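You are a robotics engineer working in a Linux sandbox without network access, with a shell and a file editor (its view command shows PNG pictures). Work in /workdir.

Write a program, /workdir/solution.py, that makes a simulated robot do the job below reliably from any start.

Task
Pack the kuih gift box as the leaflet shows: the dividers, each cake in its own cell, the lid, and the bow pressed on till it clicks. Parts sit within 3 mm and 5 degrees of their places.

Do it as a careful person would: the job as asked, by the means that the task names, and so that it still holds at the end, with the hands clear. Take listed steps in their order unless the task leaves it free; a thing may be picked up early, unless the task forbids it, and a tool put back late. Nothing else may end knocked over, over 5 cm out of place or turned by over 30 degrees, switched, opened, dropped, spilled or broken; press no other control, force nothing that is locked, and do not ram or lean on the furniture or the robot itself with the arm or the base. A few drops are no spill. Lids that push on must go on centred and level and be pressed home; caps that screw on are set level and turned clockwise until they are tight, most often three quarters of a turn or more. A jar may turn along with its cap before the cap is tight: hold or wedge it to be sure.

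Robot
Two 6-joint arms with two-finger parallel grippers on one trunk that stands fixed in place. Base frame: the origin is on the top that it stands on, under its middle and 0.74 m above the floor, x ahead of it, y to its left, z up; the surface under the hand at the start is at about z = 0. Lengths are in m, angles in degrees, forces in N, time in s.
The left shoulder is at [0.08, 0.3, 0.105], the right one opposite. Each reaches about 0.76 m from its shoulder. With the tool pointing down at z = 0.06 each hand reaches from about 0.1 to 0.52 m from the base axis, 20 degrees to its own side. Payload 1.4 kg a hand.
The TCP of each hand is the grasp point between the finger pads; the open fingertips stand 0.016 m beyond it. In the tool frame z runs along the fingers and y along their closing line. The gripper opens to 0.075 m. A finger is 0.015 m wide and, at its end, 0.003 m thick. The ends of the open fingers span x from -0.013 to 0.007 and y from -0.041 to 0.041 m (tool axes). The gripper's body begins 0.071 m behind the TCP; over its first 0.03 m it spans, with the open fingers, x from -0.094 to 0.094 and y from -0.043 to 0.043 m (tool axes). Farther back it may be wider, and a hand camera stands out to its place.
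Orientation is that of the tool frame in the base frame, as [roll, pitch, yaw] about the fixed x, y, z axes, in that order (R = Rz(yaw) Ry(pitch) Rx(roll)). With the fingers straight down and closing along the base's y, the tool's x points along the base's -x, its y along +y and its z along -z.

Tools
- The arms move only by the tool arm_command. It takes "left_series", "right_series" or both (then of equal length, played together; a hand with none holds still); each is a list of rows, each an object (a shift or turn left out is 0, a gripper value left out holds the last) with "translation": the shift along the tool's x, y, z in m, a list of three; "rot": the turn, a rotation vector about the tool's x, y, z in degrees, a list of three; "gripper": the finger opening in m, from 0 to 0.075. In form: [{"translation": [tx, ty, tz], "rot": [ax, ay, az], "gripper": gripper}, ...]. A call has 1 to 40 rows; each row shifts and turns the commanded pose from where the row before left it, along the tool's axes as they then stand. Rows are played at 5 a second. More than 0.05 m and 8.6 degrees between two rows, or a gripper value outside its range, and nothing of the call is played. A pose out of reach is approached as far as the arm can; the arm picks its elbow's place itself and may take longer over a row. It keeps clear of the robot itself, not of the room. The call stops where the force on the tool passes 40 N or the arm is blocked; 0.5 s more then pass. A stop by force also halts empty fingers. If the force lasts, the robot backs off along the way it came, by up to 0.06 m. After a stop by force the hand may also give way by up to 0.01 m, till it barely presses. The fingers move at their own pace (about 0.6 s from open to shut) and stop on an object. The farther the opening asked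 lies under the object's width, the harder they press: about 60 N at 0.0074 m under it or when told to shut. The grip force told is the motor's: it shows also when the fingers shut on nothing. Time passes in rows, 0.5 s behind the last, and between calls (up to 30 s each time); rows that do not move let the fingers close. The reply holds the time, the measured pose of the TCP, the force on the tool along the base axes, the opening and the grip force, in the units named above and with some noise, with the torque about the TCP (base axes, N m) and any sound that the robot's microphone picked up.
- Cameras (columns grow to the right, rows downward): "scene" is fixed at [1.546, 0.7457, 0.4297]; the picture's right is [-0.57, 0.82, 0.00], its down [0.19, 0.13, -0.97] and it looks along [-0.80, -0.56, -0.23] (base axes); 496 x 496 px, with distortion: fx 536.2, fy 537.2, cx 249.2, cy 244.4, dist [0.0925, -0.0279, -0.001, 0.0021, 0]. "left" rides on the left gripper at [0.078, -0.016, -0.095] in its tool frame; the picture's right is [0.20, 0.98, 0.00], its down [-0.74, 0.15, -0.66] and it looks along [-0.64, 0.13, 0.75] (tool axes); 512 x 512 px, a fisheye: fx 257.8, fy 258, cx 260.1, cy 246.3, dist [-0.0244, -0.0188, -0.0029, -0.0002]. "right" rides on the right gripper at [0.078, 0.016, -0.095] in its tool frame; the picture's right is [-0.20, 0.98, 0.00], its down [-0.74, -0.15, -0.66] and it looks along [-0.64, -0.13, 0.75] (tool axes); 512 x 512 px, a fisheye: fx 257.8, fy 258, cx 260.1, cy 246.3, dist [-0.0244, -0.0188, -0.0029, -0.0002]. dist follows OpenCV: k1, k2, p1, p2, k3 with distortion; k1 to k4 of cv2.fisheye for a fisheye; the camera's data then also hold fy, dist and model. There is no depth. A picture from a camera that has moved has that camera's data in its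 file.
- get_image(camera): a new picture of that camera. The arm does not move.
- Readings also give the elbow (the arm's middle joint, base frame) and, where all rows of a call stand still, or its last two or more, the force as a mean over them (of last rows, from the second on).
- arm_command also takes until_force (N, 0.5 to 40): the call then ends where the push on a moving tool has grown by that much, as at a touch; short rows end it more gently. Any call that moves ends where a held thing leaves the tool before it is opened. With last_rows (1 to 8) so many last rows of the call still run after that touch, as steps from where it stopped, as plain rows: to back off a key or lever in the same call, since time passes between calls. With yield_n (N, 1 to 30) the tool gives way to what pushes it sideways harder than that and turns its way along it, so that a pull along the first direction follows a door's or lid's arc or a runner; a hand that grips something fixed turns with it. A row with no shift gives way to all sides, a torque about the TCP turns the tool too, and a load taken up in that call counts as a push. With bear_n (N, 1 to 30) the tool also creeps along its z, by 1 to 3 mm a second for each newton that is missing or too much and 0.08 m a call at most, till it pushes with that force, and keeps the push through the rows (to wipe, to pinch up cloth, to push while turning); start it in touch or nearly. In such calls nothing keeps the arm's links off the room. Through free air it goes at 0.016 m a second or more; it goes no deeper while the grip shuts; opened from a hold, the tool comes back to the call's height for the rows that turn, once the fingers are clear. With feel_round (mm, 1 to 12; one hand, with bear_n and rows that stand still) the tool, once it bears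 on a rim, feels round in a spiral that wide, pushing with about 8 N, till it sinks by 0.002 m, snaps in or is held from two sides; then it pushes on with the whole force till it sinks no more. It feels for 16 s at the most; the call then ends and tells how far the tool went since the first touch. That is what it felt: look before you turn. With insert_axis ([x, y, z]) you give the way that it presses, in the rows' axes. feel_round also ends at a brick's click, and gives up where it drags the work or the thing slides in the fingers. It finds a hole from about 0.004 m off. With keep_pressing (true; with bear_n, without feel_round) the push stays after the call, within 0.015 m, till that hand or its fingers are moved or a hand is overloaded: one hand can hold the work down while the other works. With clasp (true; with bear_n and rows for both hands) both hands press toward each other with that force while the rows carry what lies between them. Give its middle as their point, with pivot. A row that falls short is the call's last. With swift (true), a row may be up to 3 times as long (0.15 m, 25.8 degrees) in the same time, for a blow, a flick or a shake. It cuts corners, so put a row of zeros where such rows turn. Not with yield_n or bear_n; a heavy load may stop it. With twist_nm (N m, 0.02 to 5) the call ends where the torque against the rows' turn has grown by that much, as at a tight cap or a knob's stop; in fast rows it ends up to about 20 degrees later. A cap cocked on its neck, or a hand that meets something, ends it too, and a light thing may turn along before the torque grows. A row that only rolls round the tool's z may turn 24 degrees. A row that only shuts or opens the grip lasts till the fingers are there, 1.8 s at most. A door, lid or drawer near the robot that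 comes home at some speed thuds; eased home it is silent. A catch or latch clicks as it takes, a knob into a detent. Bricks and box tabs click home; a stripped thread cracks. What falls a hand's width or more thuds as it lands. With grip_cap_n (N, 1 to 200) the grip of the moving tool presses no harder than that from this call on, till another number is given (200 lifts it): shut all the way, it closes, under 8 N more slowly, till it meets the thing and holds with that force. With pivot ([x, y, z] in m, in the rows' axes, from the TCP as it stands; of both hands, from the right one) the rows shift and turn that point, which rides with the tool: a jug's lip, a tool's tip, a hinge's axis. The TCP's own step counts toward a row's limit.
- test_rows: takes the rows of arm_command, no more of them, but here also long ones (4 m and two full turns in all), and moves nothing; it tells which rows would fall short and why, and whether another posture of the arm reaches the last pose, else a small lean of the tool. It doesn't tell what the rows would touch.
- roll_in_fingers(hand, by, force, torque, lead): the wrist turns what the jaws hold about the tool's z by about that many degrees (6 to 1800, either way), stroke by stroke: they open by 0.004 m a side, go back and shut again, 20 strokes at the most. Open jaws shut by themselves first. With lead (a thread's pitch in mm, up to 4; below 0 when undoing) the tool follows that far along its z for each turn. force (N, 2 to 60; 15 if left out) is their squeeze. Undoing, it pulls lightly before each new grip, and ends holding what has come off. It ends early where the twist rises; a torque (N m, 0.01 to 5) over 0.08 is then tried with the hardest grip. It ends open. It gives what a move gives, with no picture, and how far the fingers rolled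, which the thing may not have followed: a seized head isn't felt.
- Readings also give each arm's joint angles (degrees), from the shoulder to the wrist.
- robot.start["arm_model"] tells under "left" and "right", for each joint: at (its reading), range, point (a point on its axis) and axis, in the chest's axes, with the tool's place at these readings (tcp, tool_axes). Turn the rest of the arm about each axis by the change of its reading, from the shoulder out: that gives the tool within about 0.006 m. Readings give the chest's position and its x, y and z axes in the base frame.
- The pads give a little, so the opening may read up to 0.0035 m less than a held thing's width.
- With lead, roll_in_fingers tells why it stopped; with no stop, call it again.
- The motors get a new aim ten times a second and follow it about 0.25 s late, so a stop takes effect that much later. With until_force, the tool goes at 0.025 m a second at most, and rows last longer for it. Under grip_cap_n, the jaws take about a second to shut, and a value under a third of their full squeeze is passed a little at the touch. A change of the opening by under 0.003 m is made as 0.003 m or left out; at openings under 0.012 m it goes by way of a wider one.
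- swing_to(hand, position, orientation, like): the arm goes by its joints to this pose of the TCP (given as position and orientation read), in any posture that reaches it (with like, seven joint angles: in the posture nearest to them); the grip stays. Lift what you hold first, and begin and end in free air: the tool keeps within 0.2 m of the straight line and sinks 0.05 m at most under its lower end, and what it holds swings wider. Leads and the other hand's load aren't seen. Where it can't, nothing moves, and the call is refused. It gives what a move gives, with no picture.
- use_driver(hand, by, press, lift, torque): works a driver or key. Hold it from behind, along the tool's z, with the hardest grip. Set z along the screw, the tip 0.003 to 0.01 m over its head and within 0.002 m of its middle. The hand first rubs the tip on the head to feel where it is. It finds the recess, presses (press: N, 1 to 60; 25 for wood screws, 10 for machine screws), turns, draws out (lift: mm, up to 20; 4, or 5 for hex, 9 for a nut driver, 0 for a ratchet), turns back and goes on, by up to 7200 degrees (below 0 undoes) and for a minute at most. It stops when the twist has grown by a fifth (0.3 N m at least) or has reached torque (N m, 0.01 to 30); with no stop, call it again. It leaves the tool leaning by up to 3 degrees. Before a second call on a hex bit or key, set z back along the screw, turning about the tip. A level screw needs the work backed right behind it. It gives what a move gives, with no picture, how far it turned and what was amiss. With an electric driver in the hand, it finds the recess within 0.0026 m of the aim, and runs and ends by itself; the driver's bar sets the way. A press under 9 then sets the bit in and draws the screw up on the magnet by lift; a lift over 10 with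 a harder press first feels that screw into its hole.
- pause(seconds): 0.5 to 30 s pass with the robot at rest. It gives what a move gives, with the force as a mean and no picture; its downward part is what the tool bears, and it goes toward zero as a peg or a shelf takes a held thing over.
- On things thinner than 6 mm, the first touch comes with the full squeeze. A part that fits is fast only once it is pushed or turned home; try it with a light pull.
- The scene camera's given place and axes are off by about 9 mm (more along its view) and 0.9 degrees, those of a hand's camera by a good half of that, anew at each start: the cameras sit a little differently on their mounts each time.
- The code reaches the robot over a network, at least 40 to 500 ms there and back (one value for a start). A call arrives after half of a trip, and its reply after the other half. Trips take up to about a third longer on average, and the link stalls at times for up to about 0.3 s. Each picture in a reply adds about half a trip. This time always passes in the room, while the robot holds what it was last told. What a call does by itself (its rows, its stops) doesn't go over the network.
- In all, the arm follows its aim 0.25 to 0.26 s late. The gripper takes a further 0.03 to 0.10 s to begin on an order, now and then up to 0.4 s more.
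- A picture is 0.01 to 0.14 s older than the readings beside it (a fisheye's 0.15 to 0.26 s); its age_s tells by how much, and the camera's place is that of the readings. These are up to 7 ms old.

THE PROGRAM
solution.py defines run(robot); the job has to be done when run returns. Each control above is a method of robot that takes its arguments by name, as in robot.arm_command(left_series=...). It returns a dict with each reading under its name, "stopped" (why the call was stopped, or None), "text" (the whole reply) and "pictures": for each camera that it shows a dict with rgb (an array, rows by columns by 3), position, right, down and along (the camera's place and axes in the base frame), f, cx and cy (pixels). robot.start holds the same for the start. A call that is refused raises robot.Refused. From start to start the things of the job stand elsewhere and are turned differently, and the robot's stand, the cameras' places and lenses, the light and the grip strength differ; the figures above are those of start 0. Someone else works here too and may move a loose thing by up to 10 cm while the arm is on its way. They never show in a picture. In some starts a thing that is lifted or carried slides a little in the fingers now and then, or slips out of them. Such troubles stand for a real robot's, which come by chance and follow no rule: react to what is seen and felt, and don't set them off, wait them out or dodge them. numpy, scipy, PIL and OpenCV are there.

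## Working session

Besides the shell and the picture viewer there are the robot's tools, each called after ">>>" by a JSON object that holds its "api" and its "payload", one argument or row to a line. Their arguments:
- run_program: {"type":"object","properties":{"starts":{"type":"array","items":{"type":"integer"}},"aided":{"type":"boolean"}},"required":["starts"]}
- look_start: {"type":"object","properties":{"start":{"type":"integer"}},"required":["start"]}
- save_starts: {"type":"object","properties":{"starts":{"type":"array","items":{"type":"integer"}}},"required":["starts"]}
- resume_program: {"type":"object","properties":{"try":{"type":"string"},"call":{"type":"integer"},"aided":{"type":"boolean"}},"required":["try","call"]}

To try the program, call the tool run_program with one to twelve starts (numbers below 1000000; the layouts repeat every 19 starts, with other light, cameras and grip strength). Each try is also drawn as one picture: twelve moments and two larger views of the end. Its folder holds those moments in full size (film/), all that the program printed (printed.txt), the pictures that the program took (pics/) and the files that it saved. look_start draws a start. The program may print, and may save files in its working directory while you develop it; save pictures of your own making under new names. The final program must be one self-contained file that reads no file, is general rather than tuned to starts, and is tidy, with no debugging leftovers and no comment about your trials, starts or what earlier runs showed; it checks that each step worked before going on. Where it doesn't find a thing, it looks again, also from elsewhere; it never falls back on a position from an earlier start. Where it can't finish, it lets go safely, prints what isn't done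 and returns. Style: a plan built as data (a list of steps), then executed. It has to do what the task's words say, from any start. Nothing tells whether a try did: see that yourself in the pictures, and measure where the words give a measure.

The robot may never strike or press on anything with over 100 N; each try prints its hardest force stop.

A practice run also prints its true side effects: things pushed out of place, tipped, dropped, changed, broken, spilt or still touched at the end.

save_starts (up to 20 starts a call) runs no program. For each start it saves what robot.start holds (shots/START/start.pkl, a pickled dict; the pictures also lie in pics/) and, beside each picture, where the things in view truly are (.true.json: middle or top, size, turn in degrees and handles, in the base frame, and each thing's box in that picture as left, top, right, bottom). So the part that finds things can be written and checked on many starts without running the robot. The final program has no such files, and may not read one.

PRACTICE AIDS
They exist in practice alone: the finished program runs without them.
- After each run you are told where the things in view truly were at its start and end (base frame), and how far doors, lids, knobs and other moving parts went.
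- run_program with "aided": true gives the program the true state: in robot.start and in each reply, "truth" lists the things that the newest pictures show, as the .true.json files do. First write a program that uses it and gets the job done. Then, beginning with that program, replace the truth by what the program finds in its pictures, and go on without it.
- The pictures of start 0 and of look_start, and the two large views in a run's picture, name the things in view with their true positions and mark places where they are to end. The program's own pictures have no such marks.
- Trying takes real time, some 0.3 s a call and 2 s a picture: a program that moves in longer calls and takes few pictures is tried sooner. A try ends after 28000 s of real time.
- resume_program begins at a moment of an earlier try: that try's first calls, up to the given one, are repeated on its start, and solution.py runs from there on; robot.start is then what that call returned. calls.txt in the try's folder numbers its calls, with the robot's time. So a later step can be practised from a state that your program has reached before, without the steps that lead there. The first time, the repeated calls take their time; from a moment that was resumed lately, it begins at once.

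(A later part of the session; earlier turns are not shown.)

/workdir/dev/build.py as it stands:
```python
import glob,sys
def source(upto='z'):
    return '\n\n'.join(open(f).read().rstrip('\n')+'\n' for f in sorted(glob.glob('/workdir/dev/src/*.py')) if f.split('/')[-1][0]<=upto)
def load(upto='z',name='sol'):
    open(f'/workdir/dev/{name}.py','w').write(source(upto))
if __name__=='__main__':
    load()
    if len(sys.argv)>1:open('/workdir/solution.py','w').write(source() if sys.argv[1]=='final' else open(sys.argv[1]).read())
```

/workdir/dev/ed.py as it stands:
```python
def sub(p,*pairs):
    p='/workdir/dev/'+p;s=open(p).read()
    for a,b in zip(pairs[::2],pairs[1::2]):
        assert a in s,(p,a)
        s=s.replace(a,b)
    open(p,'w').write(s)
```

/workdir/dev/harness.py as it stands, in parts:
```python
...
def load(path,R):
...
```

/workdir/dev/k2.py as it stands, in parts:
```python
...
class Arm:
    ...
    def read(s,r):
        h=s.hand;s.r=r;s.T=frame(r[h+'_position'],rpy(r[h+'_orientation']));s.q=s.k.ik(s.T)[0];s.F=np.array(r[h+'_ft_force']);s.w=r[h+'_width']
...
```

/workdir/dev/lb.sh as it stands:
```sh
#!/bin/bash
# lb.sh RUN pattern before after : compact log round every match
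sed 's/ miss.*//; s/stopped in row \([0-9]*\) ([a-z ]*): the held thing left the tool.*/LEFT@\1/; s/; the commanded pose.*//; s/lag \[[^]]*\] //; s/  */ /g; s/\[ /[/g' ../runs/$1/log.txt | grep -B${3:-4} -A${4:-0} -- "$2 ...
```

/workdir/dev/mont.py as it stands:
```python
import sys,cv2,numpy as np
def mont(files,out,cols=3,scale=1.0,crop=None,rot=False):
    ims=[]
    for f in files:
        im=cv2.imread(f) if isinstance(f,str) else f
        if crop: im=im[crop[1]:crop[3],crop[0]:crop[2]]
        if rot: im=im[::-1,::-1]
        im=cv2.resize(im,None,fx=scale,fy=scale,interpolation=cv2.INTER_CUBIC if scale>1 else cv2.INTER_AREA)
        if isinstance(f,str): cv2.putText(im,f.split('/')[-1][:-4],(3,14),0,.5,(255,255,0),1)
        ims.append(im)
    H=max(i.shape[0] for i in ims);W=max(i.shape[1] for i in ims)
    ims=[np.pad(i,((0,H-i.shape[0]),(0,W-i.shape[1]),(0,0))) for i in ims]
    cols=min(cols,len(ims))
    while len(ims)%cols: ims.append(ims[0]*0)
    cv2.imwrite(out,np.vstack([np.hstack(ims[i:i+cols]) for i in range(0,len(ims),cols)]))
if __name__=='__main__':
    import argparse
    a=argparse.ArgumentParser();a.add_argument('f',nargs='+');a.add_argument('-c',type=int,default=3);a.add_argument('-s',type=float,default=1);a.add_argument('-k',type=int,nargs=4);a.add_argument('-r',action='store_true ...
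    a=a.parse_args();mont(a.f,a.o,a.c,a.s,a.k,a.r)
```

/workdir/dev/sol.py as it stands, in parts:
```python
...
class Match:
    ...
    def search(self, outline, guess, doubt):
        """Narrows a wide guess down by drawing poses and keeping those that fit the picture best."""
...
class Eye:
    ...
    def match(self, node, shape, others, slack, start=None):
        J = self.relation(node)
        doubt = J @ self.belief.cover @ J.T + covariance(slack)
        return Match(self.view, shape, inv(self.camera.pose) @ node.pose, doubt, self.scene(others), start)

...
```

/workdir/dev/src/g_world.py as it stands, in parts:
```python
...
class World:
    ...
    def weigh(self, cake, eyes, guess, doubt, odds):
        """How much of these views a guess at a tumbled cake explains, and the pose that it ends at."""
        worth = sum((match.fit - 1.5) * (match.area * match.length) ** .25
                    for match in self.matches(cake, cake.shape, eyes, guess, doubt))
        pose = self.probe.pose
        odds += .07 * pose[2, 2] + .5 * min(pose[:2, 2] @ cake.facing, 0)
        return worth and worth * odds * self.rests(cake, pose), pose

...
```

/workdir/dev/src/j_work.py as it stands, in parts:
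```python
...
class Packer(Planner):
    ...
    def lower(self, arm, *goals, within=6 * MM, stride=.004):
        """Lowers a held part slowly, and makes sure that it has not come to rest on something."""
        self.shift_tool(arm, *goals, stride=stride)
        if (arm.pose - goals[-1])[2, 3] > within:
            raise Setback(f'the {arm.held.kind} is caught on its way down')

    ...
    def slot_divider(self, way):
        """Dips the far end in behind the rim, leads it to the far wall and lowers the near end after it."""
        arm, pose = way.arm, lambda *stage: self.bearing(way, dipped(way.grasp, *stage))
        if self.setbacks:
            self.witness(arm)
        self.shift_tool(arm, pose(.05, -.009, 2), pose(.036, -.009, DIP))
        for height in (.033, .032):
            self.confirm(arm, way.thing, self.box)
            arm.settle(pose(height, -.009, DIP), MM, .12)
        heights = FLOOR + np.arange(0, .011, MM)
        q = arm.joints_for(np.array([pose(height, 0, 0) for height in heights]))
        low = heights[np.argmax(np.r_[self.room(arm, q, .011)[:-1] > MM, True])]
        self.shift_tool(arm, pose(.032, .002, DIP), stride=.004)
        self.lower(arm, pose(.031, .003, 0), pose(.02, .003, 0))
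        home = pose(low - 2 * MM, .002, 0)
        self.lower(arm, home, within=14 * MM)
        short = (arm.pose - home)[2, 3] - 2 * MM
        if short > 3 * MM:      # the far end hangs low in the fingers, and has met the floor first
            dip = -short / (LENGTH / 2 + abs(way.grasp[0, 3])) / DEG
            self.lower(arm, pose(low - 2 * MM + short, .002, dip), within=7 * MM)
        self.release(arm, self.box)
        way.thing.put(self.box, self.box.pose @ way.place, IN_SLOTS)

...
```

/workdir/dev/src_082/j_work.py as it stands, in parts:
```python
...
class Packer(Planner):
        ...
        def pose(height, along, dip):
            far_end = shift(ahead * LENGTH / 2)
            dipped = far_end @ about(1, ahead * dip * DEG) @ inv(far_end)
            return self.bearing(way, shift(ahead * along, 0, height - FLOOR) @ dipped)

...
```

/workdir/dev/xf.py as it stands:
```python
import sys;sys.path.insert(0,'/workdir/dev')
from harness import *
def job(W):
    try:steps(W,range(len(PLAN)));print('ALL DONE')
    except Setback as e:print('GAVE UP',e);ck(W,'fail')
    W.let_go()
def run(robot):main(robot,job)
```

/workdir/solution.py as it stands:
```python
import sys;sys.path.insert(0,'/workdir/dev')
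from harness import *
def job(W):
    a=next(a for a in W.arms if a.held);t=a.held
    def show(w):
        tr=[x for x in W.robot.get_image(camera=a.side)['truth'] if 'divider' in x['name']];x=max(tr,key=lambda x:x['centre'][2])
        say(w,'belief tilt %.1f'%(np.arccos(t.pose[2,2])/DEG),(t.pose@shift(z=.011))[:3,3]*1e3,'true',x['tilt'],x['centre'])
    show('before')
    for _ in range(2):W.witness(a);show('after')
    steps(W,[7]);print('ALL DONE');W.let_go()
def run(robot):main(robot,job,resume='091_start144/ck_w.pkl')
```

```bash
cd /workdir/dev; cat > st4.py <<'E'
import re,glob,numpy as np
np.set_printoptions(precision=1,suppress=True,linewidth=150)
rows=[]
for d in sorted(glob.glob('/workdir/runs/0[89]*')+glob.glob('/workdir/runs/07[3-9]*')):
    try:L=open(d+'/log.txt').read().split('\n')
    except:continue
    step=''
    for i,l in enumerate(L):
        if l.startswith('STEP'):step=l
        m=re.search(r'miss \[(.*?)\] ([\d.]+)',l)
        if m and 'put in' in step and 'divider' in step and re.search(r' [lr] 1[0-4] p',l) and re.search(r' [lr] [567] p',L[i-1]) and i+1<len(L) and 'w1.' in l+'' or m and 0:
            if not any(x.startswith('look') and 'box:' in x for x in L[i-8:i]) or 'look' in L[i+1]:continue
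            v=list(map(float,m.group(1).split()));n=re.search(r'miss \[(.*?)\] ([\d.]+)',L[i+1])
            w=list(map(float,n.group(1).split()))+[float(n.group(2))] if n else [0,0,-99,0]
            bad=any('SETBACK' in x for x in L[i+1:i+4])
            rows.append((np.hypot(*v[:2]),v[2],float(m.group(2)),np.hypot(*w[:2]),w[2],w[3],bad))
            if bad:print(d[-12:],np.array(rows[-1]))
r=np.array(rows);ok=r[r[:,6]==0];print(len(r));print(np.percentile(ok[:,:6],[5,50,90,97,100],axis=0))
E
python3 st4.py
```

```text
091_start144 [ 3.2  5.5  1.5  6.2 17.7  3.   1. ]
091_start144 [  3.1   6.1   1.4   0.  -99.    0.    1. ]
091_start144 [  3.1   9.6   2.    0.  -99.    0.    1. ]
091_start144 [  3.9  11.1   1.8   0.  -99.    0.    1. ]
091_start144 [  5.    9.6   2.3   0.  -99.    0.    1. ]
091_start144 [  3.3  11.    1.8   0.  -99.    0.    1. ]
094_start144 [  2.    6.1   0.4   0.  -99.    0.    1. ]
094_start144 [  1.6   7.1   0.1   0.  -99.    0.    1. ]
094_start144 [  1.9   7.7   0.4   0.  -99.    0.    1. ]
094_start144 [  1.5   6.7   0.4   0.  -99.    0.    1. ]
094_start144 [  1.5   5.9   0.4   0.  -99.    0.    1. ]
094_start144 [  1.3   7.    0.2   0.  -99.    0.    1. ]
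66
[[ 1.4 -1.6  0.3  0.4  1.8  0.2]
 [ 2.4 -0.2  0.6  1.   2.3  0.3]
 [ 3.3  2.5  0.8  1.6  2.8  0.6]
 [ 4.1  4.9  0.9  1.7  4.4  0.8]
 [ 5.2  5.8  1.   2.   9.6  1.1]]
```

```bash
cd /workdir/dev; cat > p_.py <<'E'
from ed import sub
sub('src/j_work.py',"self.lower(arm, pose(.031, .003, 0), pose(.02, .003, 0))","self.lower(arm, pose(.031, .003, 0), pose(.02, .003, 0), within=9 * MM)")
sub('src/g_world.py',"sum((match.fit - 1.5) * (match.area * match.length) ** .25","sum((match.share + match.crisp + min(match.agrees, 1.1) - 1.5) * (match.area * match.length) ** .25")
E
python3 p_.py; python3 build.py; grep " pc \|143 12" cases6.txt > cases7.txt; (CASES=cases7.txt python3 fall6.py 0/2 > /tmp/f0.txt 2>&1 &); CASES=cases7.txt timeout 570 python3 fall6.py 1/2 > /tmp/f1.txt 2>&1; cat /tmp/f0.txt /tmp/f1.txt
```

```text
90 136 pc 75 true 15 got 15 off 4  
90 136 pc 78 true 15 got 15 off 4  
90 136 pc 83 true 15 got 15 off 3  
90 136 pc 86 true 15 got 21 off 2  
90 136 pc 91 true 15 got 14 off 2  
90 136 pc 94 true 15 got 16 off 3  
90 138 pc 88 true 90 got 90 off 2  
90 138 pc 92 true 90 got 91 off 2  
90 138 pc 96 true 90 got 89 off 2  
90 138 pc 100 true 90 got 91 off 2  
90 138 pc 104 true 90 got 90 off 1  
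90 138 pc 108 true 90 got 89 off 3  
90 138 pc 113 true 90 got 90 off 2  
91 141 pc 62 true 0 got 0 off 2  
91 143 pc 72 true 0 got 0 off 3  
90 137 pc 138 true 90 got 90 off 2  
90 137 pc 142 true 90 got 90 off 1  
90 137 pc 146 true 90 got 90 off 2  
90 137 pc 150 true 0 got 1 off 2  
91 140 pc 55 true 0 got 0 off 1  
91 140 pc 60 true 0 got 0 off 2  
91 140 pc 65 true 1 got 22 off 4 BAD 
91 140 pc 69 true 1 got 2 off 2  
91 140 pc 74 true 3 got 38 off 6 BAD 
91 140 pc 79 true 3 got 3 off 4  
91 140 pc 84 true 3 got 6 off 2  
91 142 pc 72 true 90 got 90 off 6  
91 142 pc 77 true 90 got 90 off 6  
91 142 pc 84 true 0 got 0 off 6  
91 144 pc 91 true 0 got 57 off 46 BAD 
91 144 pc 96 true 0 got 3 off 2  
```

```bash
cd /workdir/dev; cat /tmp/f0.txt /tmp/f1.txt | tail -8; ps aux | grep fall6 | grep -v grep | wc -l; grep -n "DROP" ../runs/091_start144/log.txt; W=170 ./lb.sh 091_start144 "^look 9[1-3] " 0 0
```

```text
91 140 pc 74 true 3 got 38 off 6 BAD 
91 140 pc 79 true 3 got 3 off 4  
91 140 pc 84 true 3 got 6 off 2  
91 142 pc 72 true 90 got 90 off 6  
91 142 pc 77 true 90 got 90 off 6  
91 142 pc 84 true 0 got 0 off 6  
91 144 pc 91 true 0 got 57 off 46 BAD 
91 144 pc 96 true 0 got 3 off 2  
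0
401:DROP pink cake 0 box [162.5  22.5  46.1] tray [-67.7 -53. ]
496:DROP red cake 0 box [ 8.   4.5 18.9] tray [-222.3  -70.7]
look 91 right pc:76,77/875/4742/106 | [353.2 83.5 47.4] t0 y66 m0.83
--
look 92 right pc:80,84/519/2454/78 | [353.5 83.9 46.2] t1 y67 m0.80
--
look 93 right pc:61,82/673/2387/85 | [353.1 83.7 46.7] t1 y67 m0.79
```

```bash
cd /workdir/dev; python3 build.py xf.py; cp -r src src_095
```

```text
(no output)
```

>>> {"api": "run_program", "payload": {
  "starts": [145,146,147,148,149,150],
  "aided": true
}}

```text
start 145: the program ran to its end; ended at 1313 s after 733 calls; force stops 0; side effects: kuih piece4 broken; picture: runs/095_start145/film.png
truly, at the start (base frame, m): gift box middle [0.525, 0.142, 0.019], turned 0.0 degrees; yellow divider middle [0.753, 0.171, 0.017], turned 177.0 degrees; yellow divider middle [0.751, 0.139, 0.017], turned 177.0 degrees; white divider middle [0.75, 0.107, 0.017], turned 177.0 degrees; white divider middle [0.748, 0.075, 0.017], turned 177.0 degrees; yellow tapioca cake middle [0.271, 0.001, 0.018], turned 167.0 degrees; pink layer cake middle [0.346, 0.056, 0.018], turned 174.0 degrees; blue rice cake middle [0.206, 0.01, 0.018], turned 170.0 degrees; green rice cake middle [0.337, -0.009, 0.018], turned 177.0 degrees; red bean cake middle [0.216, 0.076, 0.017], turned 173.0 degrees; green rice cake middle [0.327, -0.074, 0.018], turned 169.0 degrees; blue rice cake middle [0.196, -0.055, 0.018], turned 176.0 degrees; pink layer cake middle [0.281, 0.066, 0.018], turned 172.0 degrees; yellow tapioca cake middle [0.262, -0.065, 0.018], turned 168.0 degrees; clear lid middle [0.715, -0.147, 0.016], turned -73.0 degrees; ribbon bow middle [0.375, -0.218, 0.018], turned -71.0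 degrees
truly, at the end (base frame, m): gift box middle [0.369, 0.236, 0.019], turned -29.0 degrees; yellow divider middle [0.396, 0.221, 0.017], turned -118.0 degrees; yellow divider middle [0.342, 0.251, 0.017], turned -118.0 degrees; white divider middle [0.355, 0.209, 0.017], turned 151.0 degrees; white divider middle [0.384, 0.263, 0.017], turned 152.0 degrees; yellow tapioca cake middle [0.392, 0.154, 0.02], turned 152.0 degrees; pink layer cake middle [0.314, 0.265, 0.02], turned 151.0 degrees; blue rice cake middle [0.451, 0.261, 0.02], turned -118.0 degrees; green rice cake middle [0.339, 0.182, 0.02], turned -119.0 degrees; red bean cake middle [0.371, 0.237, 0.019], turned 143.0 degrees; green rice cake middle [0.397, 0.29, 0.02], turned -118.0 degrees; blue rice cake middle [0.286, 0.212, 0.02], turned -119.0 degrees; pink layer cake middle [0.422, 0.207, 0.02], turned 152.0 degrees; yellow tapioca cake middle [0.343, 0.318, 0.02], turned -118.0 degrees; clear lid middle [0.37, 0.237, 0.042], turned -29.0 degrees; ribbon bow middle [0.37, 0.237, 0.061], turned -31.0 degrees
Setback: the hand was stopped
Setback: the red cake will not stand upright
Setback: the red cake is caught on its way down
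Setback: the red cake is not where it was
Setback: the red cake does not sit right
Setback: the red cake does not sit right
Setback: the red cake does not sit right
ALL DONE
SCORE 15 parts, worst yc 2.4 mm, yd 1 deg | 0.4 0.4 0.9 0.4 1.2 2.4 1.7 0.7 1.5 0.2 0.8 1.7 2.2 1.4 1.4
real 1452s cpu 244s looks 211 calls 732

start 146: the program ran to its end; ended at 839 s after 496 calls; force stops 0; side effects: none; picture: runs/095_start146/film.png
truly, at the start (base frame, m): gift box middle [0.491, 0.072, 0.019], turned -87.0 degrees; yellow divider middle [0.772, 0.148, 0.017], turned 158.0 degrees; yellow divider middle [0.76, 0.118, 0.017], turned 158.0 degrees; white divider middle [0.748, 0.088, 0.017], turned 158.0 degrees; white divider middle [0.736, 0.059, 0.017], turned 158.0 degrees; yellow tapioca cake middle [0.216, 0.031, 0.018], turned -175.0 degrees; pink layer cake middle [0.27, 0.108, 0.018], turned -168.0 degrees; blue rice cake middle [0.151, 0.02, 0.018], turned -172.0 degrees; green rice cake middle [0.281, 0.043, 0.018], turned -165.0 degrees; red bean cake middle [0.14, 0.085, 0.017], turned -169.0 degrees; green rice cake middle [0.292, -0.022, 0.018], turned -173.0 degrees; blue rice cake middle [0.162, -0.045, 0.018], turned -166.0 degrees; pink layer cake middle [0.205, 0.096, 0.018], turned -170.0 degrees; yellow tapioca cake middle [0.227, -0.034, 0.018], turned -174.0 degrees; clear lid middle [0.763, -0.252, 0.016], turned -174.0 degrees; ribbon bow middle [0.46, -0.148, 0.018], turned -77.0 degrees
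truly, at the end (base frame, m): gift box middle [0.439, 0.111, 0.019], turned -71.0 degrees; yellow divider middle [0.43, 0.14, 0.017], turned -161.0 degrees; yellow divider middle [0.449, 0.082, 0.017], turned -161.0 degrees; white divider middle [0.468, 0.12, 0.017], turned 109.0 degrees; white divider middle [0.41, 0.101, 0.017], turned 109.0 degrees; yellow tapioca cake middle [0.401, 0.034, 0.02], turned -161.0 degrees; pink layer cake middle [0.459, 0.054, 0.02], turned -161.0 degrees; blue rice cake middle [0.362, 0.149, 0.02], turned -162.0 degrees; green rice cake middle [0.382, 0.092, 0.02], turned -71.0 degrees; red bean cake middle [0.44, 0.111, 0.019], turned -132.0 degrees; green rice cake middle [0.497, 0.13, 0.02], turned -71.0 degrees; blue rice cake middle [0.516, 0.074, 0.02], turned -161.0 degrees; pink layer cake middle [0.42, 0.169, 0.02], turned -161.0 degrees; yellow tapioca cake middle [0.477, 0.188, 0.02], turned -72.0 degrees; clear lid middle [0.44, 0.112, 0.042], turned -161.0 degrees; ribbon bow middle [0.44, 0.112, 0.061], turned -57.0 degrees
Setback: the green cake is not where it was
Setback: the bow is caught on its way down
ALL DONE
SCORE 15 parts, worst cl 1.4 mm, yc 1 deg | 0.9 0.2 0.9 0.2 0.6 0.6 0.7 0.9 0.6 1.0 1.1 0.9 1.0 1.4 1.4
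real 986s cpu 137s looks 140 calls 495

start 147: the program ran to its end; ended at 972 s after 487 calls; force stops 0; side effects: none; picture: runs/095_start147/film.png
truly, at the start (base frame, m): gift box middle [0.477, 0.005, 0.019], turned -86.0 degrees; yellow divider middle [0.68, 0.188, 0.017], turned -170.0 degrees; yellow divider middle [0.685, 0.156, 0.017], turned -170.0 degrees; white divider middle [0.691, 0.125, 0.017], turned -170.0 degrees; white divider middle [0.696, 0.093, 0.017], turned -170.0 degrees; yellow tapioca cake middle [0.227, -0.036, 0.018], turned 170.0 degrees; pink layer cake middle [0.298, 0.024, 0.018], turned 177.0 degrees; blue rice cake middle [0.161, -0.03, 0.018], turned 173.0 degrees; green rice cake middle [0.292, -0.042, 0.018], turned 180.0 degrees; red bean cake middle [0.167, 0.036, 0.017], turned 176.0 degrees; green rice cake middle [0.287, -0.108, 0.018], turned 172.0 degrees; blue rice cake middle [0.155, -0.096, 0.018], turned 179.0 degrees; pink layer cake middle [0.233, 0.03, 0.018], turned 175.0 degrees; yellow tapioca cake middle [0.221, -0.102, 0.018], turned 171.0 degrees; clear lid middle [0.803, -0.099, 0.016], turned -169.0 degrees; ribbon bow middle [0.376, -0.211, 0.018], turned 115.0 degrees
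truly, at the end (base frame, m): gift box middle [0.467, 0.182, 0.019], turned -72.0 degrees; yellow divider middle [0.497, 0.192, 0.017], turned 108.0 degrees; yellow divider middle [0.439, 0.172, 0.017], turned 108.0 degrees; white divider middle [0.458, 0.211, 0.017], turned -162.0 degrees; white divider middle [0.477, 0.153, 0.017], turned -162.0 degrees; yellow tapioca cake middle [0.544, 0.144, 0.02], turned -72.0 degrees; pink layer cake middle [0.525, 0.202, 0.02], turned -72.0 degrees; blue rice cake middle [0.507, 0.26, 0.02], turned -72.0 degrees; green rice cake middle [0.487, 0.124, 0.02], turned -162.0 degrees; red bean cake middle [0.468, 0.181, 0.019], turned -146.0 degrees; green rice cake middle [0.448, 0.24, 0.02], turned -162.0 degrees; blue rice cake middle [0.429, 0.105, 0.02], turned -162.0 degrees; pink layer cake middle [0.409, 0.163, 0.02], turned -72.0 degrees; yellow tapioca cake middle [0.389, 0.221, 0.02], turned -72.0 degrees; clear lid middle [0.468, 0.183, 0.042], turned -162.0 degrees; ribbon bow middle [0.468, 0.183, 0.061], turned 164.0 degrees
Setback: the white divider is caught on its way down
ALL DONE
SCORE 15 parts, worst rc 1.4 mm, yd 0 deg | 1.1 1.2 0.4 0.6 1.2 1.1 1.2 0.2 1.4 1.2 1.2 0.2 1.4 1.4 1.4
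real 1072s cpu 115s looks 132 calls 486

start 148: the program ran to its end; ended at 1147 s after 534 calls; force stops 0; side effects: none; picture: runs/095_start148/film.png
truly, at the start (base frame, m): gift box middle [0.526, 0.06, 0.019], turned 4.0 degrees; yellow divider middle [0.797, 0.199, 0.017], turned 141.0 degrees; yellow divider middle [0.777, 0.174, 0.017], turned 141.0 degrees; white divider middle [0.757, 0.149, 0.017], turned 141.0 degrees; white divider middle [0.736, 0.124, 0.017], turned 141.0 degrees; yellow tapioca cake middle [0.243, 0.053, 0.018], turned 142.0 degrees; pink layer cake middle [0.334, 0.073, 0.018], turned 149.0 degrees; blue rice cake middle [0.187, 0.089, 0.018], turned 145.0 degrees; green rice cake middle [0.298, 0.017, 0.018], turned 152.0 degrees; red bean cake middle [0.223, 0.144, 0.017], turned 148.0 degrees; green rice cake middle [0.263, -0.038, 0.018], turned 144.0 degrees; blue rice cake middle [0.152, 0.033, 0.018], turned 151.0 degrees; pink layer cake middle [0.278, 0.109, 0.018], turned 147.0 degrees; yellow tapioca cake middle [0.207, -0.003, 0.018], turned 143.0 degrees; clear lid middle [0.73, -0.203, 0.016], turned -21.0 degrees; ribbon bow middle [0.398, -0.215, 0.018], turned -54.0 degrees
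truly, at the end (base frame, m): gift box middle [0.445, -0.056, 0.019], turned -43.0 degrees; yellow divider middle [0.465, -0.033, 0.017], turned 137.0 degrees; yellow divider middle [0.423, -0.078, 0.017], turned 137.0 degrees; white divider middle [0.466, -0.077, 0.017], turned 47.0 degrees; white divider middle [0.422, -0.035, 0.017], turned 47.0 degrees; yellow tapioca cake middle [0.531, -0.053, 0.02], turned 137.0 degrees; pink layer cake middle [0.404, -0.1, 0.02], turned 137.0 degrees; blue rice cake middle [0.443, 0.03, 0.02], turned 137.0 degrees; green rice cake middle [0.401, -0.014, 0.02], turned 137.0 degrees; red bean cake middle [0.445, -0.056, 0.019], turned 87.0 degrees; green rice cake middle [0.488, -0.098, 0.02], turned 48.0 degrees; blue rice cake middle [0.447, -0.143, 0.02], turned 137.0 degrees; pink layer cake middle [0.486, -0.011, 0.02], turned 137.0 degrees; yellow tapioca cake middle [0.358, -0.059, 0.02], turned 137.0 degrees; clear lid middle [0.446, -0.055, 0.042], turned -43.0 degrees; ribbon bow middle [0.446, -0.055, 0.061], turned -35.0 degrees
Setback: the box is not where it was
Setback: the pink cake is not seen
Setback: the pink cake is not seen
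Setback: the pink cake is not seen
Setback: the pink cake does not sit right
Setback: the pink cake does not sit right
ALL DONE
SCORE 15 parts, worst gc 1.7 mm, gc 1 deg | 1.1 1.2 1.3 0.7 0.2 0.8 0.9 0.7 1.0 1.3 0.7 1.7 0.0 1.4 1.4
real 1202s cpu 144s looks 159 calls 533

start 149: the program ran to its end; ended at 870 s after 478 calls; force stops 0; side effects: none; picture: runs/095_start149/film.png
truly, at the start (base frame, m): gift box middle [0.477, -0.059, 0.019], turned -121.0 degrees; yellow divider middle [0.169, -0.052, 0.017], turned -41.0 degrees; yellow divider middle [0.19, -0.028, 0.017], turned -41.0 degrees; white divider middle [0.211, -0.004, 0.017], turned -41.0 degrees; white divider middle [0.232, 0.02, 0.017], turned -41.0 degrees; yellow tapioca cake middle [0.541, -0.412, 0.018], turned -32.0 degrees; pink layer cake middle [0.452, -0.44, 0.018], turned -25.0 degrees; blue rice cake middle [0.599, -0.443, 0.018], turned -29.0 degrees; green rice cake middle [0.482, -0.382, 0.018], turned -22.0 degrees; red bean cake middle [0.569, -0.501, 0.017], turned -26.0 degrees; green rice cake middle [0.512, -0.323, 0.018], turned -30.0 degrees; blue rice cake middle [0.63, -0.384, 0.018], turned -23.0 degrees; pink layer cake middle [0.51, -0.471, 0.018], turned -27.0 degrees; yellow tapioca cake middle [0.571, -0.354, 0.018], turned -31.0 degrees; clear lid middle [0.326, 0.158, 0.016], turned 117.0 degrees; ribbon bow middle [0.328, -0.223, 0.018], turned -134.0 degrees
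truly, at the end (base frame, m): gift box middle [0.478, -0.059, 0.019], turned -121.0 degrees; yellow divider middle [0.463, -0.085, 0.017], turned 149.0 degrees; yellow divider middle [0.493, -0.032, 0.017], turned 149.0 degrees; white divider middle [0.452, -0.043, 0.017], turned -121.0 degrees; white divider middle [0.504, -0.074, 0.017], turned -121.0 degrees; yellow tapioca cake middle [0.394, -0.081, 0.02], turned 60.0 degrees; pink layer cake middle [0.446, -0.112, 0.02], turned 60.0 degrees; blue rice cake middle [0.499, -0.142, 0.02], turned 60.0 degrees; green rice cake middle [0.427, -0.028, 0.02], turned -30.0 degrees; red bean cake middle [0.478, -0.059, 0.019], turned 58.0 degrees; green rice cake middle [0.53, -0.089, 0.02], turned -30.0 degrees; blue rice cake middle [0.456, 0.025, 0.02], turned 60.0 degrees; pink layer cake middle [0.508, -0.007, 0.02], turned 60.0 degrees; yellow tapioca cake middle [0.561, -0.036, 0.02], turned 60.0 degrees; clear lid middle [0.479, -0.059, 0.042], turned 59.0 degrees; ribbon bow middle [0.479, -0.059, 0.061], turned -123.0 degrees
RESURVEY [np.float64(0.7), np.float64(0.8)] [-3.6 -0.4 -1.5] [ 1.3  0.5 -1.8]
Setback: the blue cake is not where it was
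Setback: the pink cake does not sit right
ALL DONE
SCORE 15 parts, worst yc 2.2 mm, yc 1 deg | 0.7 1.1 0.3 0.7 1.2 2.2 0.9 1.4 0.7 1.2 1.4 1.4 0.0 1.0 1.0
real 954s cpu 104s looks 147 calls 477

start 150: the program ran to its end; ended at 853 s after 449 calls; force stops 0; side effects: none; picture: runs/095_start150/film.png
truly, at the start (base frame, m): gift box middle [0.481, 0.041, 0.019], turned 111.0 degrees; yellow divider middle [0.76, 0.198, 0.017], turned 151.0 degrees; yellow divider middle [0.744, 0.17, 0.017], turned 151.0 degrees; white divider middle [0.729, 0.142, 0.017], turned 151.0 degrees; white divider middle [0.713, 0.114, 0.017], turned 151.0 degrees; yellow tapioca cake middle [0.222, -0.092, 0.018], turned 173.0 degrees; pink layer cake middle [0.29, -0.028, 0.018], turned -180.0 degrees; blue rice cake middle [0.156, -0.09, 0.018], turned 176.0 degrees; green rice cake middle [0.288, -0.094, 0.018], turned -177.0 degrees; red bean cake middle [0.158, -0.024, 0.017], turned 179.0 degrees; green rice cake middle [0.286, -0.16, 0.018], turned 175.0 degrees; blue rice cake middle [0.154, -0.156, 0.018], turned -178.0 degrees; pink layer cake middle [0.224, -0.026, 0.018], turned 178.0 degrees; yellow tapioca cake middle [0.22, -0.158, 0.018], turned 174.0 degrees; clear lid middle [0.768, -0.083, 0.016], turned 175.0 degrees; ribbon bow middle [0.423, -0.171, 0.018], turned -74.0 degrees
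truly, at the end (base frame, m): gift box middle [0.437, 0.065, 0.019], turned 111.0 degrees; yellow divider middle [0.449, 0.037, 0.017], turned -159.0 degrees; yellow divider middle [0.427, 0.094, 0.017], turned -159.0 degrees; white divider middle [0.409, 0.054, 0.017], turned 111.0 degrees; white divider middle [0.466, 0.076, 0.017], turned 111.0 degrees; yellow tapioca cake middle [0.404, -0.014, 0.02], turned 112.0 degrees; pink layer cake middle [0.414, 0.123, 0.02], turned -159.0 degrees; blue rice cake middle [0.517, 0.031, 0.02], turned -159.0 degrees; green rice cake middle [0.494, 0.089, 0.02], turned -69.0 degrees; red bean cake middle [0.438, 0.065, 0.019], turned -132.0 degrees; green rice cake middle [0.38, 0.043, 0.02], turned -158.0 degrees; blue rice cake middle [0.358, 0.1, 0.02], turned -159.0 degrees; pink layer cake middle [0.46, 0.01, 0.02], turned -159.0 degrees; yellow tapioca cake middle [0.47, 0.145, 0.02], turned -69.0 degrees; clear lid middle [0.438, 0.067, 0.042], turned -159.0 degrees; ribbon bow middle [0.438, 0.067, 0.061], turned -58.0 degrees
Setback: the blue cake is not where it was
ALL DONE
SCORE 15 parts, worst yc 2.4 mm, yc 1 deg | 1.2 1.1 0.5 0.5 2.1 2.4 1.6 2.3 1.6 0.2 2.1 0.1 1.0 2.2 2.2
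real 969s cpu 136s looks 133 calls 448
```

```bash
cd /workdir/dev; sed 's/ miss.*//; s/stopped in row \([0-9]*\) ([a-z ]*): the held thing left the tool.*/LEFT@\1/; s/; the commanded pose.*//; s/lag \[[^]]*\] //; s/  */ /g; s/\[ /[/g' ../runs/095_start145/log.txt | awk '/STEP put in the red/{f=1} /STEP put in the green/{f=0} f' > /tmp/l.txt; wc -l /tmp/l.txt; head -22 /tmp/l.txt | cut -c1-140; echo ...; tail -n +23 /tmp/l.txt | grep -v "^ " | cut -c1-110 | head -90
```

```text
266 /tmp/l.txt
STEP put in the red cake of picture 5
WAY red cake left 1.1 tilt 12 at [2.8 1.6 19.6]
 253 t428 l 12 p [209.9 79.1 80. ] F [2.9 -2.8 0.8] w52.2 g0.1 
look 79 left rc:100,100/174/2350/105 
 255 t430 l 7 p [212.9 74.9 38.8] F [0.2 -0.2 1. ] w52.2 g0.0 
look 80 left rc:93,97/220/3691/103 
 257 t433 l 4 p [212.3 74.5 22.6] F [0.6 -1.2 1. ] w52.2 g0.0 
 258 t434 l 2 p [212.3 74.5 22.7] F [-0.5 0.2 0.5] w41.2 g0.0 
 259 t436 l 5 p [212.3 74.6 22.6] F [-0.1 -0.2 0.4] w32.5 g0.4 
 260 t437 l 2 p [212.3 74.6 22.6] F [0. -0.4 0.7] w32.5 g0.5 
 261 t439 l 8 p [212.3 75.1 67.2] F [0.2 0.3 -0.4] w25.5 g0.0 LEFT@7
SETBACK the hand was stopped
 262 t441 l 4 p [212.3 75.1 67.3] F [0.2 -0.1 -0.1] w25.5 g0.1 
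 263 t443 l 8 p [212.9 74.9 117.8] F [1.8 -4.5 2.3] w25.5 g0.1 
 264 t445 l 9 p [226.1 55.2 120.5] F [-1.4 2.6 -1.9] w25.5 g0.1 
look 81 left rc:69,85/98/1649/90 | [215.2 75.8 21.6] t90 y120 m0.83
 266 t450 l 8 p [221.2 53.9 145.8] F [-1.5 1.7 -1.8] w25.5 g0.1 
look 82 left rc:65,90/88/1354/86 | [214. 72.6 18.4] t60 y-38 m0.84
 268 t456 l 8 p [243.7 77.5 125.1] F [1.9 -3. 1.3] w25.5 g0.1 
look 83 left rc:69,100/98/1645/88 | [214. 72.3 17.2] t59 y-39 m0.89
 270 t466 l 17 p [212. 65.5 76.8] F [-0.1 1. -0. ] w52.5 g0.0 
look 84 left rc:49,89/110/2208/91 | [214.2 71.9 16.3] t59 y-39 m0.80
...
look 85 left rc:58,73/138/3221/96 | [214.2 71.8 16.5] t59 y-39 m0.81
look 86 left rc:90,98/154/1681/106 | [447.5 70.7 14.3] t128 y-107 m0.90
look 87 left rc:94,98/134/1247/106 | [449.8 69.6 11. ] t124 y-107 m0.92
look 88 left rc:93,95/140/1293/107 | [449.5 70.1 11.5] t123 y-108 m0.92
look 89 right rc:90,96/198/1664/114 | [449.5 70.8 9.9] t113 y-107 m0.90
look 90 right rc:52,80/294/2736/119 | [449.4 70.9 9.2] t113 y-107 m0.83
look 91 right rc:64,77/152/1784/98 | [529.4 18. 12.4] t34 y65 m0.79
look 92 right rc:94,100/136/1562/105 | [530.8 18.7 12.1] t12 y2 m0.92
look 93 right rc:90,96/150/1655/105 | [530.2 18.4 12.7] t12 y2 m0.90
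look 94 left rc:82,89/194/2476/104 | [529.9 17.9 12.9] t12 y2 m0.89
look 95 left rc:80,84/232/3679/101 | [529.7 18. 13.1] t11 y2 m0.85
look 96 left rc:82,84/100/1508/101 | [516.1 30.1 12.7] t55 y-107 m0.86
look 97 left rc:86,100/106/1559/106 | [521.1 29.6 12.1] t28 y-119 m0.90
look 98 left rc:95,98/146/1577/104 | [524.6 27.1 12.8] t9 y0 m0.93
look 99 left rc:82,84/190/2483/104 | [524.8 27.2 12.9] t9 y0 m0.87
look 100 left rc:85,85/228/3721/105 | [524.2 27.6 13.3] t9 y0 m0.88
look 101 left rc:82,91/138/1574/103 | [519.8 30. 12.2] t11 y1 m0.86
look 102 left rc:72,77/132/1564/102 | [519.5 29.8 12. ] t12 y2 m0.81
look 103 left rc:87,87/146/1717/103 | [520.3 29.9 12.5] t13 y2 m0.89
look 104 left rc:87,87/178/2444/105 | [520.3 30.1 12.4] t12 y2 m0.90
look 105 left rc:80,81/232/3782/106 | [520.1 30.1 12.4] t11 y2 m0.87
SETBACK the red cake will not stand upright
look 106 left rc:75,80/152/1627/101 | [517.4 32.3 16. ] t31 y61 m0.83
look 107 left rc:86,94/112/1400/100 | [513.7 33.8 15.1] t26 y-121 m0.88
look 108 left rc:59,71/148/1615/101 | [515.1 32.5 13.4] t26 y-121 m0.76
look 109 left rc:70,78/138/2569/106 | [514.6 32.4 14. ] t26 y-121 m0.81
look 110 left rc:84,89/156/3586/103 | [515. 32.1 13.5] t26 y-121 m0.84
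SETBACK the red cake is caught on its way down
look 111 left rc:69,69/164/1800/98 | [518.6 28. 16.7] t35 y56 m0.80
look 112 left rc:71,73/142/1439/100 | [518.6 27.9 17. ] t34 y55 m0.81
look 113 left rc:66,69/144/1412/98 | [519. 27.9 16.3] t35 y55 m0.78
look 114 left rc:63,73/182/2372/102 | [520.3 28.1 15.1] t34 y55 m0.75
look 115 left rc:53,74/226/3645/104 | [518.7 30.2 15.1] t24 y55 m0.77
SETBACK the red cake is not where it was
look 116 left rc:97,95/142/1533/105 | [524.8 26.5 11.3] t24 y58 m0.94
look 117 left rc:93,92/130/1290/105 | [524.1 27. 11.5] t22 y58 m0.92
look 118 left rc:75,84/132/1449/103 | [523.9 26.9 11.5] t22 y58 m0.83
look 119 left rc:90,100/168/2330/106 | [524.5 26.2 11.2] t22 y58 m0.92
look 120 left rc:78,85/232/3683/107 | [524.4 26.2 11.4] t20 y59 m0.82
look 121 left rc:94,98/138/1479/104 | [522.3 30. 12.3] t15 y0 m0.92
look 122 left rc:98,100/122/1491/106 | [524.2 28.8 10. ] t17 y1 m0.94
look 123 left rc:67,69/138/1685/102 | [522.6 28.5 11.1] t16 y0 m0.79
look 124 left rc:86,89/192/2499/105 | [522.3 29.2 12.1] t16 y0 m0.90
look 125 left rc:83,86/230/3686/107 | [522.2 29.2 12. ] t15 y0 m0.85
look 126 left rc:97,100/92/1521/109 | [521.5 28.9 9.8] t7 y-1 m0.94
look 127 left rc:97,97/90/1381/105 | [520.6 29.8 10.6] t7 y-1 m0.94
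look 128 left rc:89,88/140/1568/105 | [520.1 29.5 12.7] t9 y-1 m0.90
look 129 left rc:79,88/194/2486/105 | [520.4 29.5 12.7] t9 y-1 m0.84
look 130 left rc:87,86/240/3754/107 | [519.7 29.7 13.1] t9 y-1 m0.86
look 131 left rc:93,89/136/1271/103 | [518.8 31.5 15.7] t23 y57 m0.92
look 132 left rc:95,100/90/1485/104 | [522. 29. 12.] t2 y-1 m0.93
look 133 left rc:93,100/90/1433/101 | [521.3 29.5 12.2] t2 y-1 m0.92
WAY red cake left 2.0 tilt 20 at [-3.4 2. 20. ]
look 134 left rc:58,75/178/2434/100 
look 135 left rc:56,88/210/3455/109 
look 136 left rc:59,83/156/3605/110 inhand [4.3 -0. 20.6 -41.6 -155.1 7.3]
look 137 left rc:35,61/162/3547/112 box:78,91/2775/36922/113 inhand [4.3 -0. 20.5 -41.6 -155.1 7.3]
look 138 left rc:42,76/156/3589/113 box:77,93/2795/40572/114 inhand [4.2 -0. 20.4 -41.6 -155.1 7.3]
look 139 left rc:58,78/132/2468/105 box:75,89/3235/41426/112 
look 140 left rc:58,59/112/1542/91 
SITS red cake False [-0.6 -4.6 -0.2] 0.0 30.8
SETBACK the red cake does not sit right
look 141 left rc:54,57/132/1732/87 
SITS red cake False [-0.6 -3.8 -0.6] 0.0 29.6
WAY red cake left 2.6 tilt 42 at [-4.8 2.8 19.6]
look 142 left rc:87,86/88/1105/108 
look 143 left rc:60,82/80/879/97 
look 144 left rc:58,65/134/3297/104 inhand [6.7 0. 15.7 -36. -134.3 13.7]
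look 145 left rc:58,64/136/3291/104 box:70,93/2835/51737/119 inhand [6.7 0. 15.7 -36. -134.3 13.7]
look 146 left rc:55,62/140/3307/104 box:70,92/2655/65033/118 inhand [6.8 0. 15.7 -36. -134.3 13.7]
look 147 left rc:71,89/116/1994/107 box:73,93/3020/52248/118 
SITS red cake True [0.4 -1.1 -0.1] 0.0 29.8
CK 14 505
```

```bash
cd /workdir/dev; cat > tc.py <<'E'
"""tc.py RUN name c0 c1: true pose of a thing whenever it changes"""
import sys,pickle,numpy as np
start,log=pickle.load(open(f'/workdir/runs/{sys.argv[1]}/rec.pkl','rb'));last=None;looks=0
for n,(name,kw,r) in enumerate(log,1):
    looks+=name=='get_image'
    if int(sys.argv[3])<=n<=int(sys.argv[4]) and name=='get_image':
        ts=[(t['centre'],t['tilt'],{k:v for k,v in t.items() if k not in('centre','tilt','name','yaw','size','box','handles','top')}) for t in r.get('truth') or [] if sys.argv[2] in t['name']]
        if ts and ts!=last:print('L%d'%looks,*[x for t in ts for x in t if x!={}],end='; ');last=ts
E
python3 tc.py 095_start145 "red bean" 250 505; python3 mont.py ../runs/095_start145/L08[123].jpg -c 3 -s 1 -k 300 450 750 900
```

```text
L78 [0.216, 0.076, 0.017] 0 {'foot_top_z': [0.004, 0.03]}; L81 [0.215, 0.076, 0.017] 0 {'foot_top_z': [0.004, 0.03]}; L86 [0.451, 0.074, 0.013] 116 {'foot_top_z': [-0.015, 0.041]}; L91 [0.528, 0.022, 0.013] 0 {'foot_top_z': [0.0, 0.026]}; L96 [0.524, 0.032, 0.013] 0 {'foot_top_z': [0.0, 0.026]}; L101 [0.518, 0.035, 0.013] 0 {'foot_top_z': [0.0, 0.026]}; L106 [0.519, 0.034, 0.013] 0 {'foot_top_z': [0.0, 0.026]}; L111 [0.523, 0.032, 0.013] 0 {'foot_top_z': [0.0, 0.026]}; L121 [0.521, 0.035, 0.013] 0 {'foot_top_z': [0.0, 0.026]}; L126 [0.519, 0.034, 0.013] 0 {'foot_top_z': [0.0, 0.026]}; L131 [0.522, 0.033, 0.013] 0 {'foot_top_z': [0.0, 0.026]}; L136 [0.513, 0.038, 0.071] 1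 {'foot_top_z': [0.058, 0.084]}; L137 [0.363, 0.238, 0.071] 0 {'foot_top_z': [0.058, 0.084]}; L138 [0.363, 0.239, 0.06] 1 {'foot_top_z': [0.046, 0.073]}; L139 [0.364, 0.239, 0.019] 0 {'foot_top_z': [0.006, 0.032]}; L144 [0.363, 0.239, 0.068] 0 {'foot_top_z': [0.055, 0.082]}; L145 [0.367, 0.238, 0.068] 0 {'foot_top_z': [0.055, 0.081]}; L146 [0.368, 0.237, 0.057] 0 {'foot_top_z': [0.044, 0.07]}; L147 [0.368, 0.236, 0.019] 0 {'foot_top_z': [0.006, 0.032]}; 
```

View /workdir/dev/v.png

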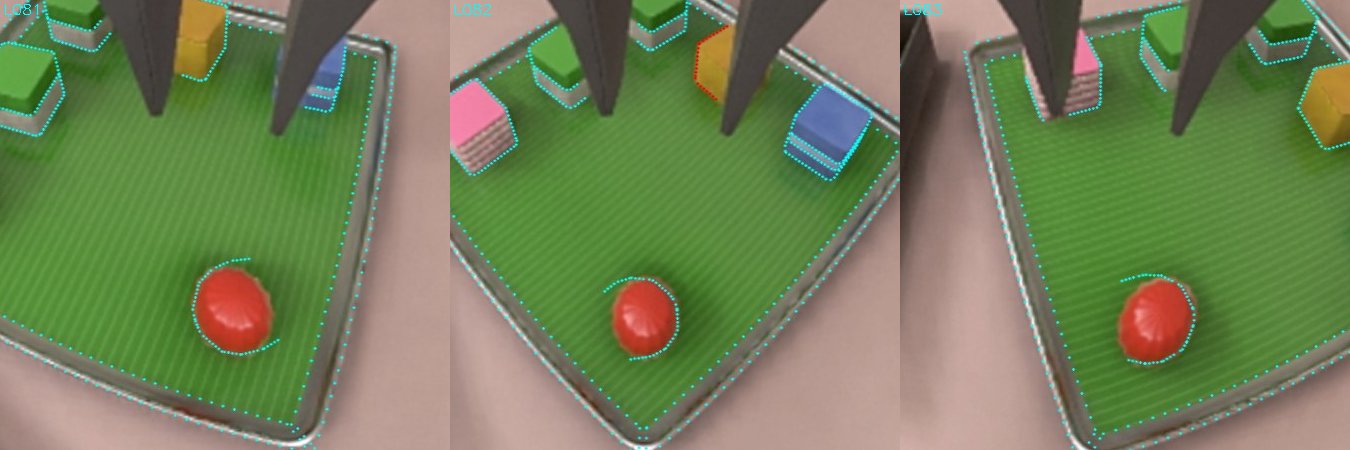

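```bash
cd /workdir/dev; echo "def run(robot): pass" > ../solution.py; for d in ../runs/0[789]*; do [ -f $d/log.txt ] && awk -v d=${d##*/} '/^STEP/{s=$5} /left the tool/{match($0,/w[0-9.]+ g/); printf "%s %s %s rows%s %s; ", d, s, substr($0,RSTART,RLENGTH-2), $4, $0~/stopped in row/? gensub(/.*stopped in row ([0-9]+).*/,"@\\1",1):""}' $d/log.txt; done
```

```text
070_start20  w25.7 rows5 @5; 070_start21  w25.9 rows5 @5; 070_start21  w23.7 rows5 @4; 071_start32  w23.8 rows8 @8; 076_start56 green w22.7 rows8 @8; 081_start110 blue w23.0 rows15 @8; 082_start117 blue w23.2 rows19 @16; 082_start119 blue w22.4 rows8 @8; 085_start116 blue w23.0 rows7 @7; 085_start116 yellow w22.7 rows10 @10; 085_start122 yellow w23.5 rows23 @11; 085_start125 red w24.9 rows8 @8; 085_start127 green w24.2 rows8 @8; 088_start130 red w25.5 rows8 @8; 089_start116 pink w22.9 rows8 @8; 089_start130 blue w23.1 rows7 @7; 090_start134 green w24.8 rows8 @8; 090_start137 green w23.4 rows8 @8; 091_start139 yellow w22.7 rows8 @8; 091_start139 yellow w23.0 rows8 @3; 091_start140 pink w22.4 rows8 @6; 091_start140 pink w24.8 rows8 @6; 091_start141 blue w23.5 rows8 @8; 091_start143 pink w23.9 rows8 @8; 091_start143 green w23.6 rows8 @8; 095_start145 red w25.5 rows8 @7; 
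```

>>> {"api": "resume_program", "payload": {
  "try": "095_start145",
  "call": 266,
  "aided": true
}}

```text
start 145: the program ran to its end; ended at 450 s after 0 calls; force stops 0; side effects: kuih piece4 broken; picture: runs/096_start145/film.png
truly, at the start (base frame, m): gift box middle [0.525, 0.142, 0.019], turned 0.0 degrees; yellow divider middle [0.753, 0.171, 0.017], turned 177.0 degrees; yellow divider middle [0.751, 0.139, 0.017], turned 177.0 degrees; white divider middle [0.75, 0.107, 0.017], turned 177.0 degrees; white divider middle [0.748, 0.075, 0.017], turned 177.0 degrees; yellow tapioca cake middle [0.271, 0.001, 0.018], turned 167.0 degrees; pink layer cake middle [0.346, 0.056, 0.018], turned 174.0 degrees; blue rice cake middle [0.206, 0.01, 0.018], turned 170.0 degrees; green rice cake middle [0.337, -0.009, 0.018], turned 177.0 degrees; red bean cake middle [0.216, 0.076, 0.017], turned 173.0 degrees; green rice cake middle [0.327, -0.074, 0.018], turned 169.0 degrees; blue rice cake middle [0.196, -0.055, 0.018], turned 176.0 degrees; pink layer cake middle [0.281, 0.066, 0.018], turned 172.0 degrees; yellow tapioca cake middle [0.262, -0.065, 0.018], turned 168.0 degrees; clear lid middle [0.715, -0.147, 0.016], turned -73.0 degrees; ribbon bow middle [0.375, -0.218, 0.018], turned -71.0 degrees
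truly, at the end (base frame, m): gift box middle [0.369, 0.236, 0.019], turned -29.0 degrees; yellow divider middle [0.396, 0.221, 0.017], turned -118.0 degrees; yellow divider middle [0.342, 0.25, 0.017], turned -118.0 degrees; white divider middle [0.355, 0.209, 0.017], turned 151.0 degrees; white divider middle [0.384, 0.263, 0.017], turned 152.0 degrees; yellow tapioca cake middle [0.392, 0.154, 0.02], turned 152.0 degrees; pink layer cake middle [0.346, 0.056, 0.018], turned 174.0 degrees; blue rice cake middle [0.451, 0.261, 0.02], turned -118.0 degrees; green rice cake middle [0.337, -0.009, 0.018], turned 177.0 degrees; red bean cake middle [0.215, 0.076, 0.017], turned 171.0 degrees; green rice cake middle [0.327, -0.074, 0.018], turned 169.0 degrees; blue rice cake middle [0.196, -0.055, 0.018], turned 176.0 degrees; pink layer cake middle [0.422, 0.207, 0.02], turned 152.0 degrees; yellow tapioca cake middle [0.262, -0.065, 0.018], turned 168.0 degrees; clear lid middle [0.651, -0.16, 0.016], turned -75.0 degrees; ribbon bow middle [0.375, -0.218, 0.018], turned -71.0 degrees
```

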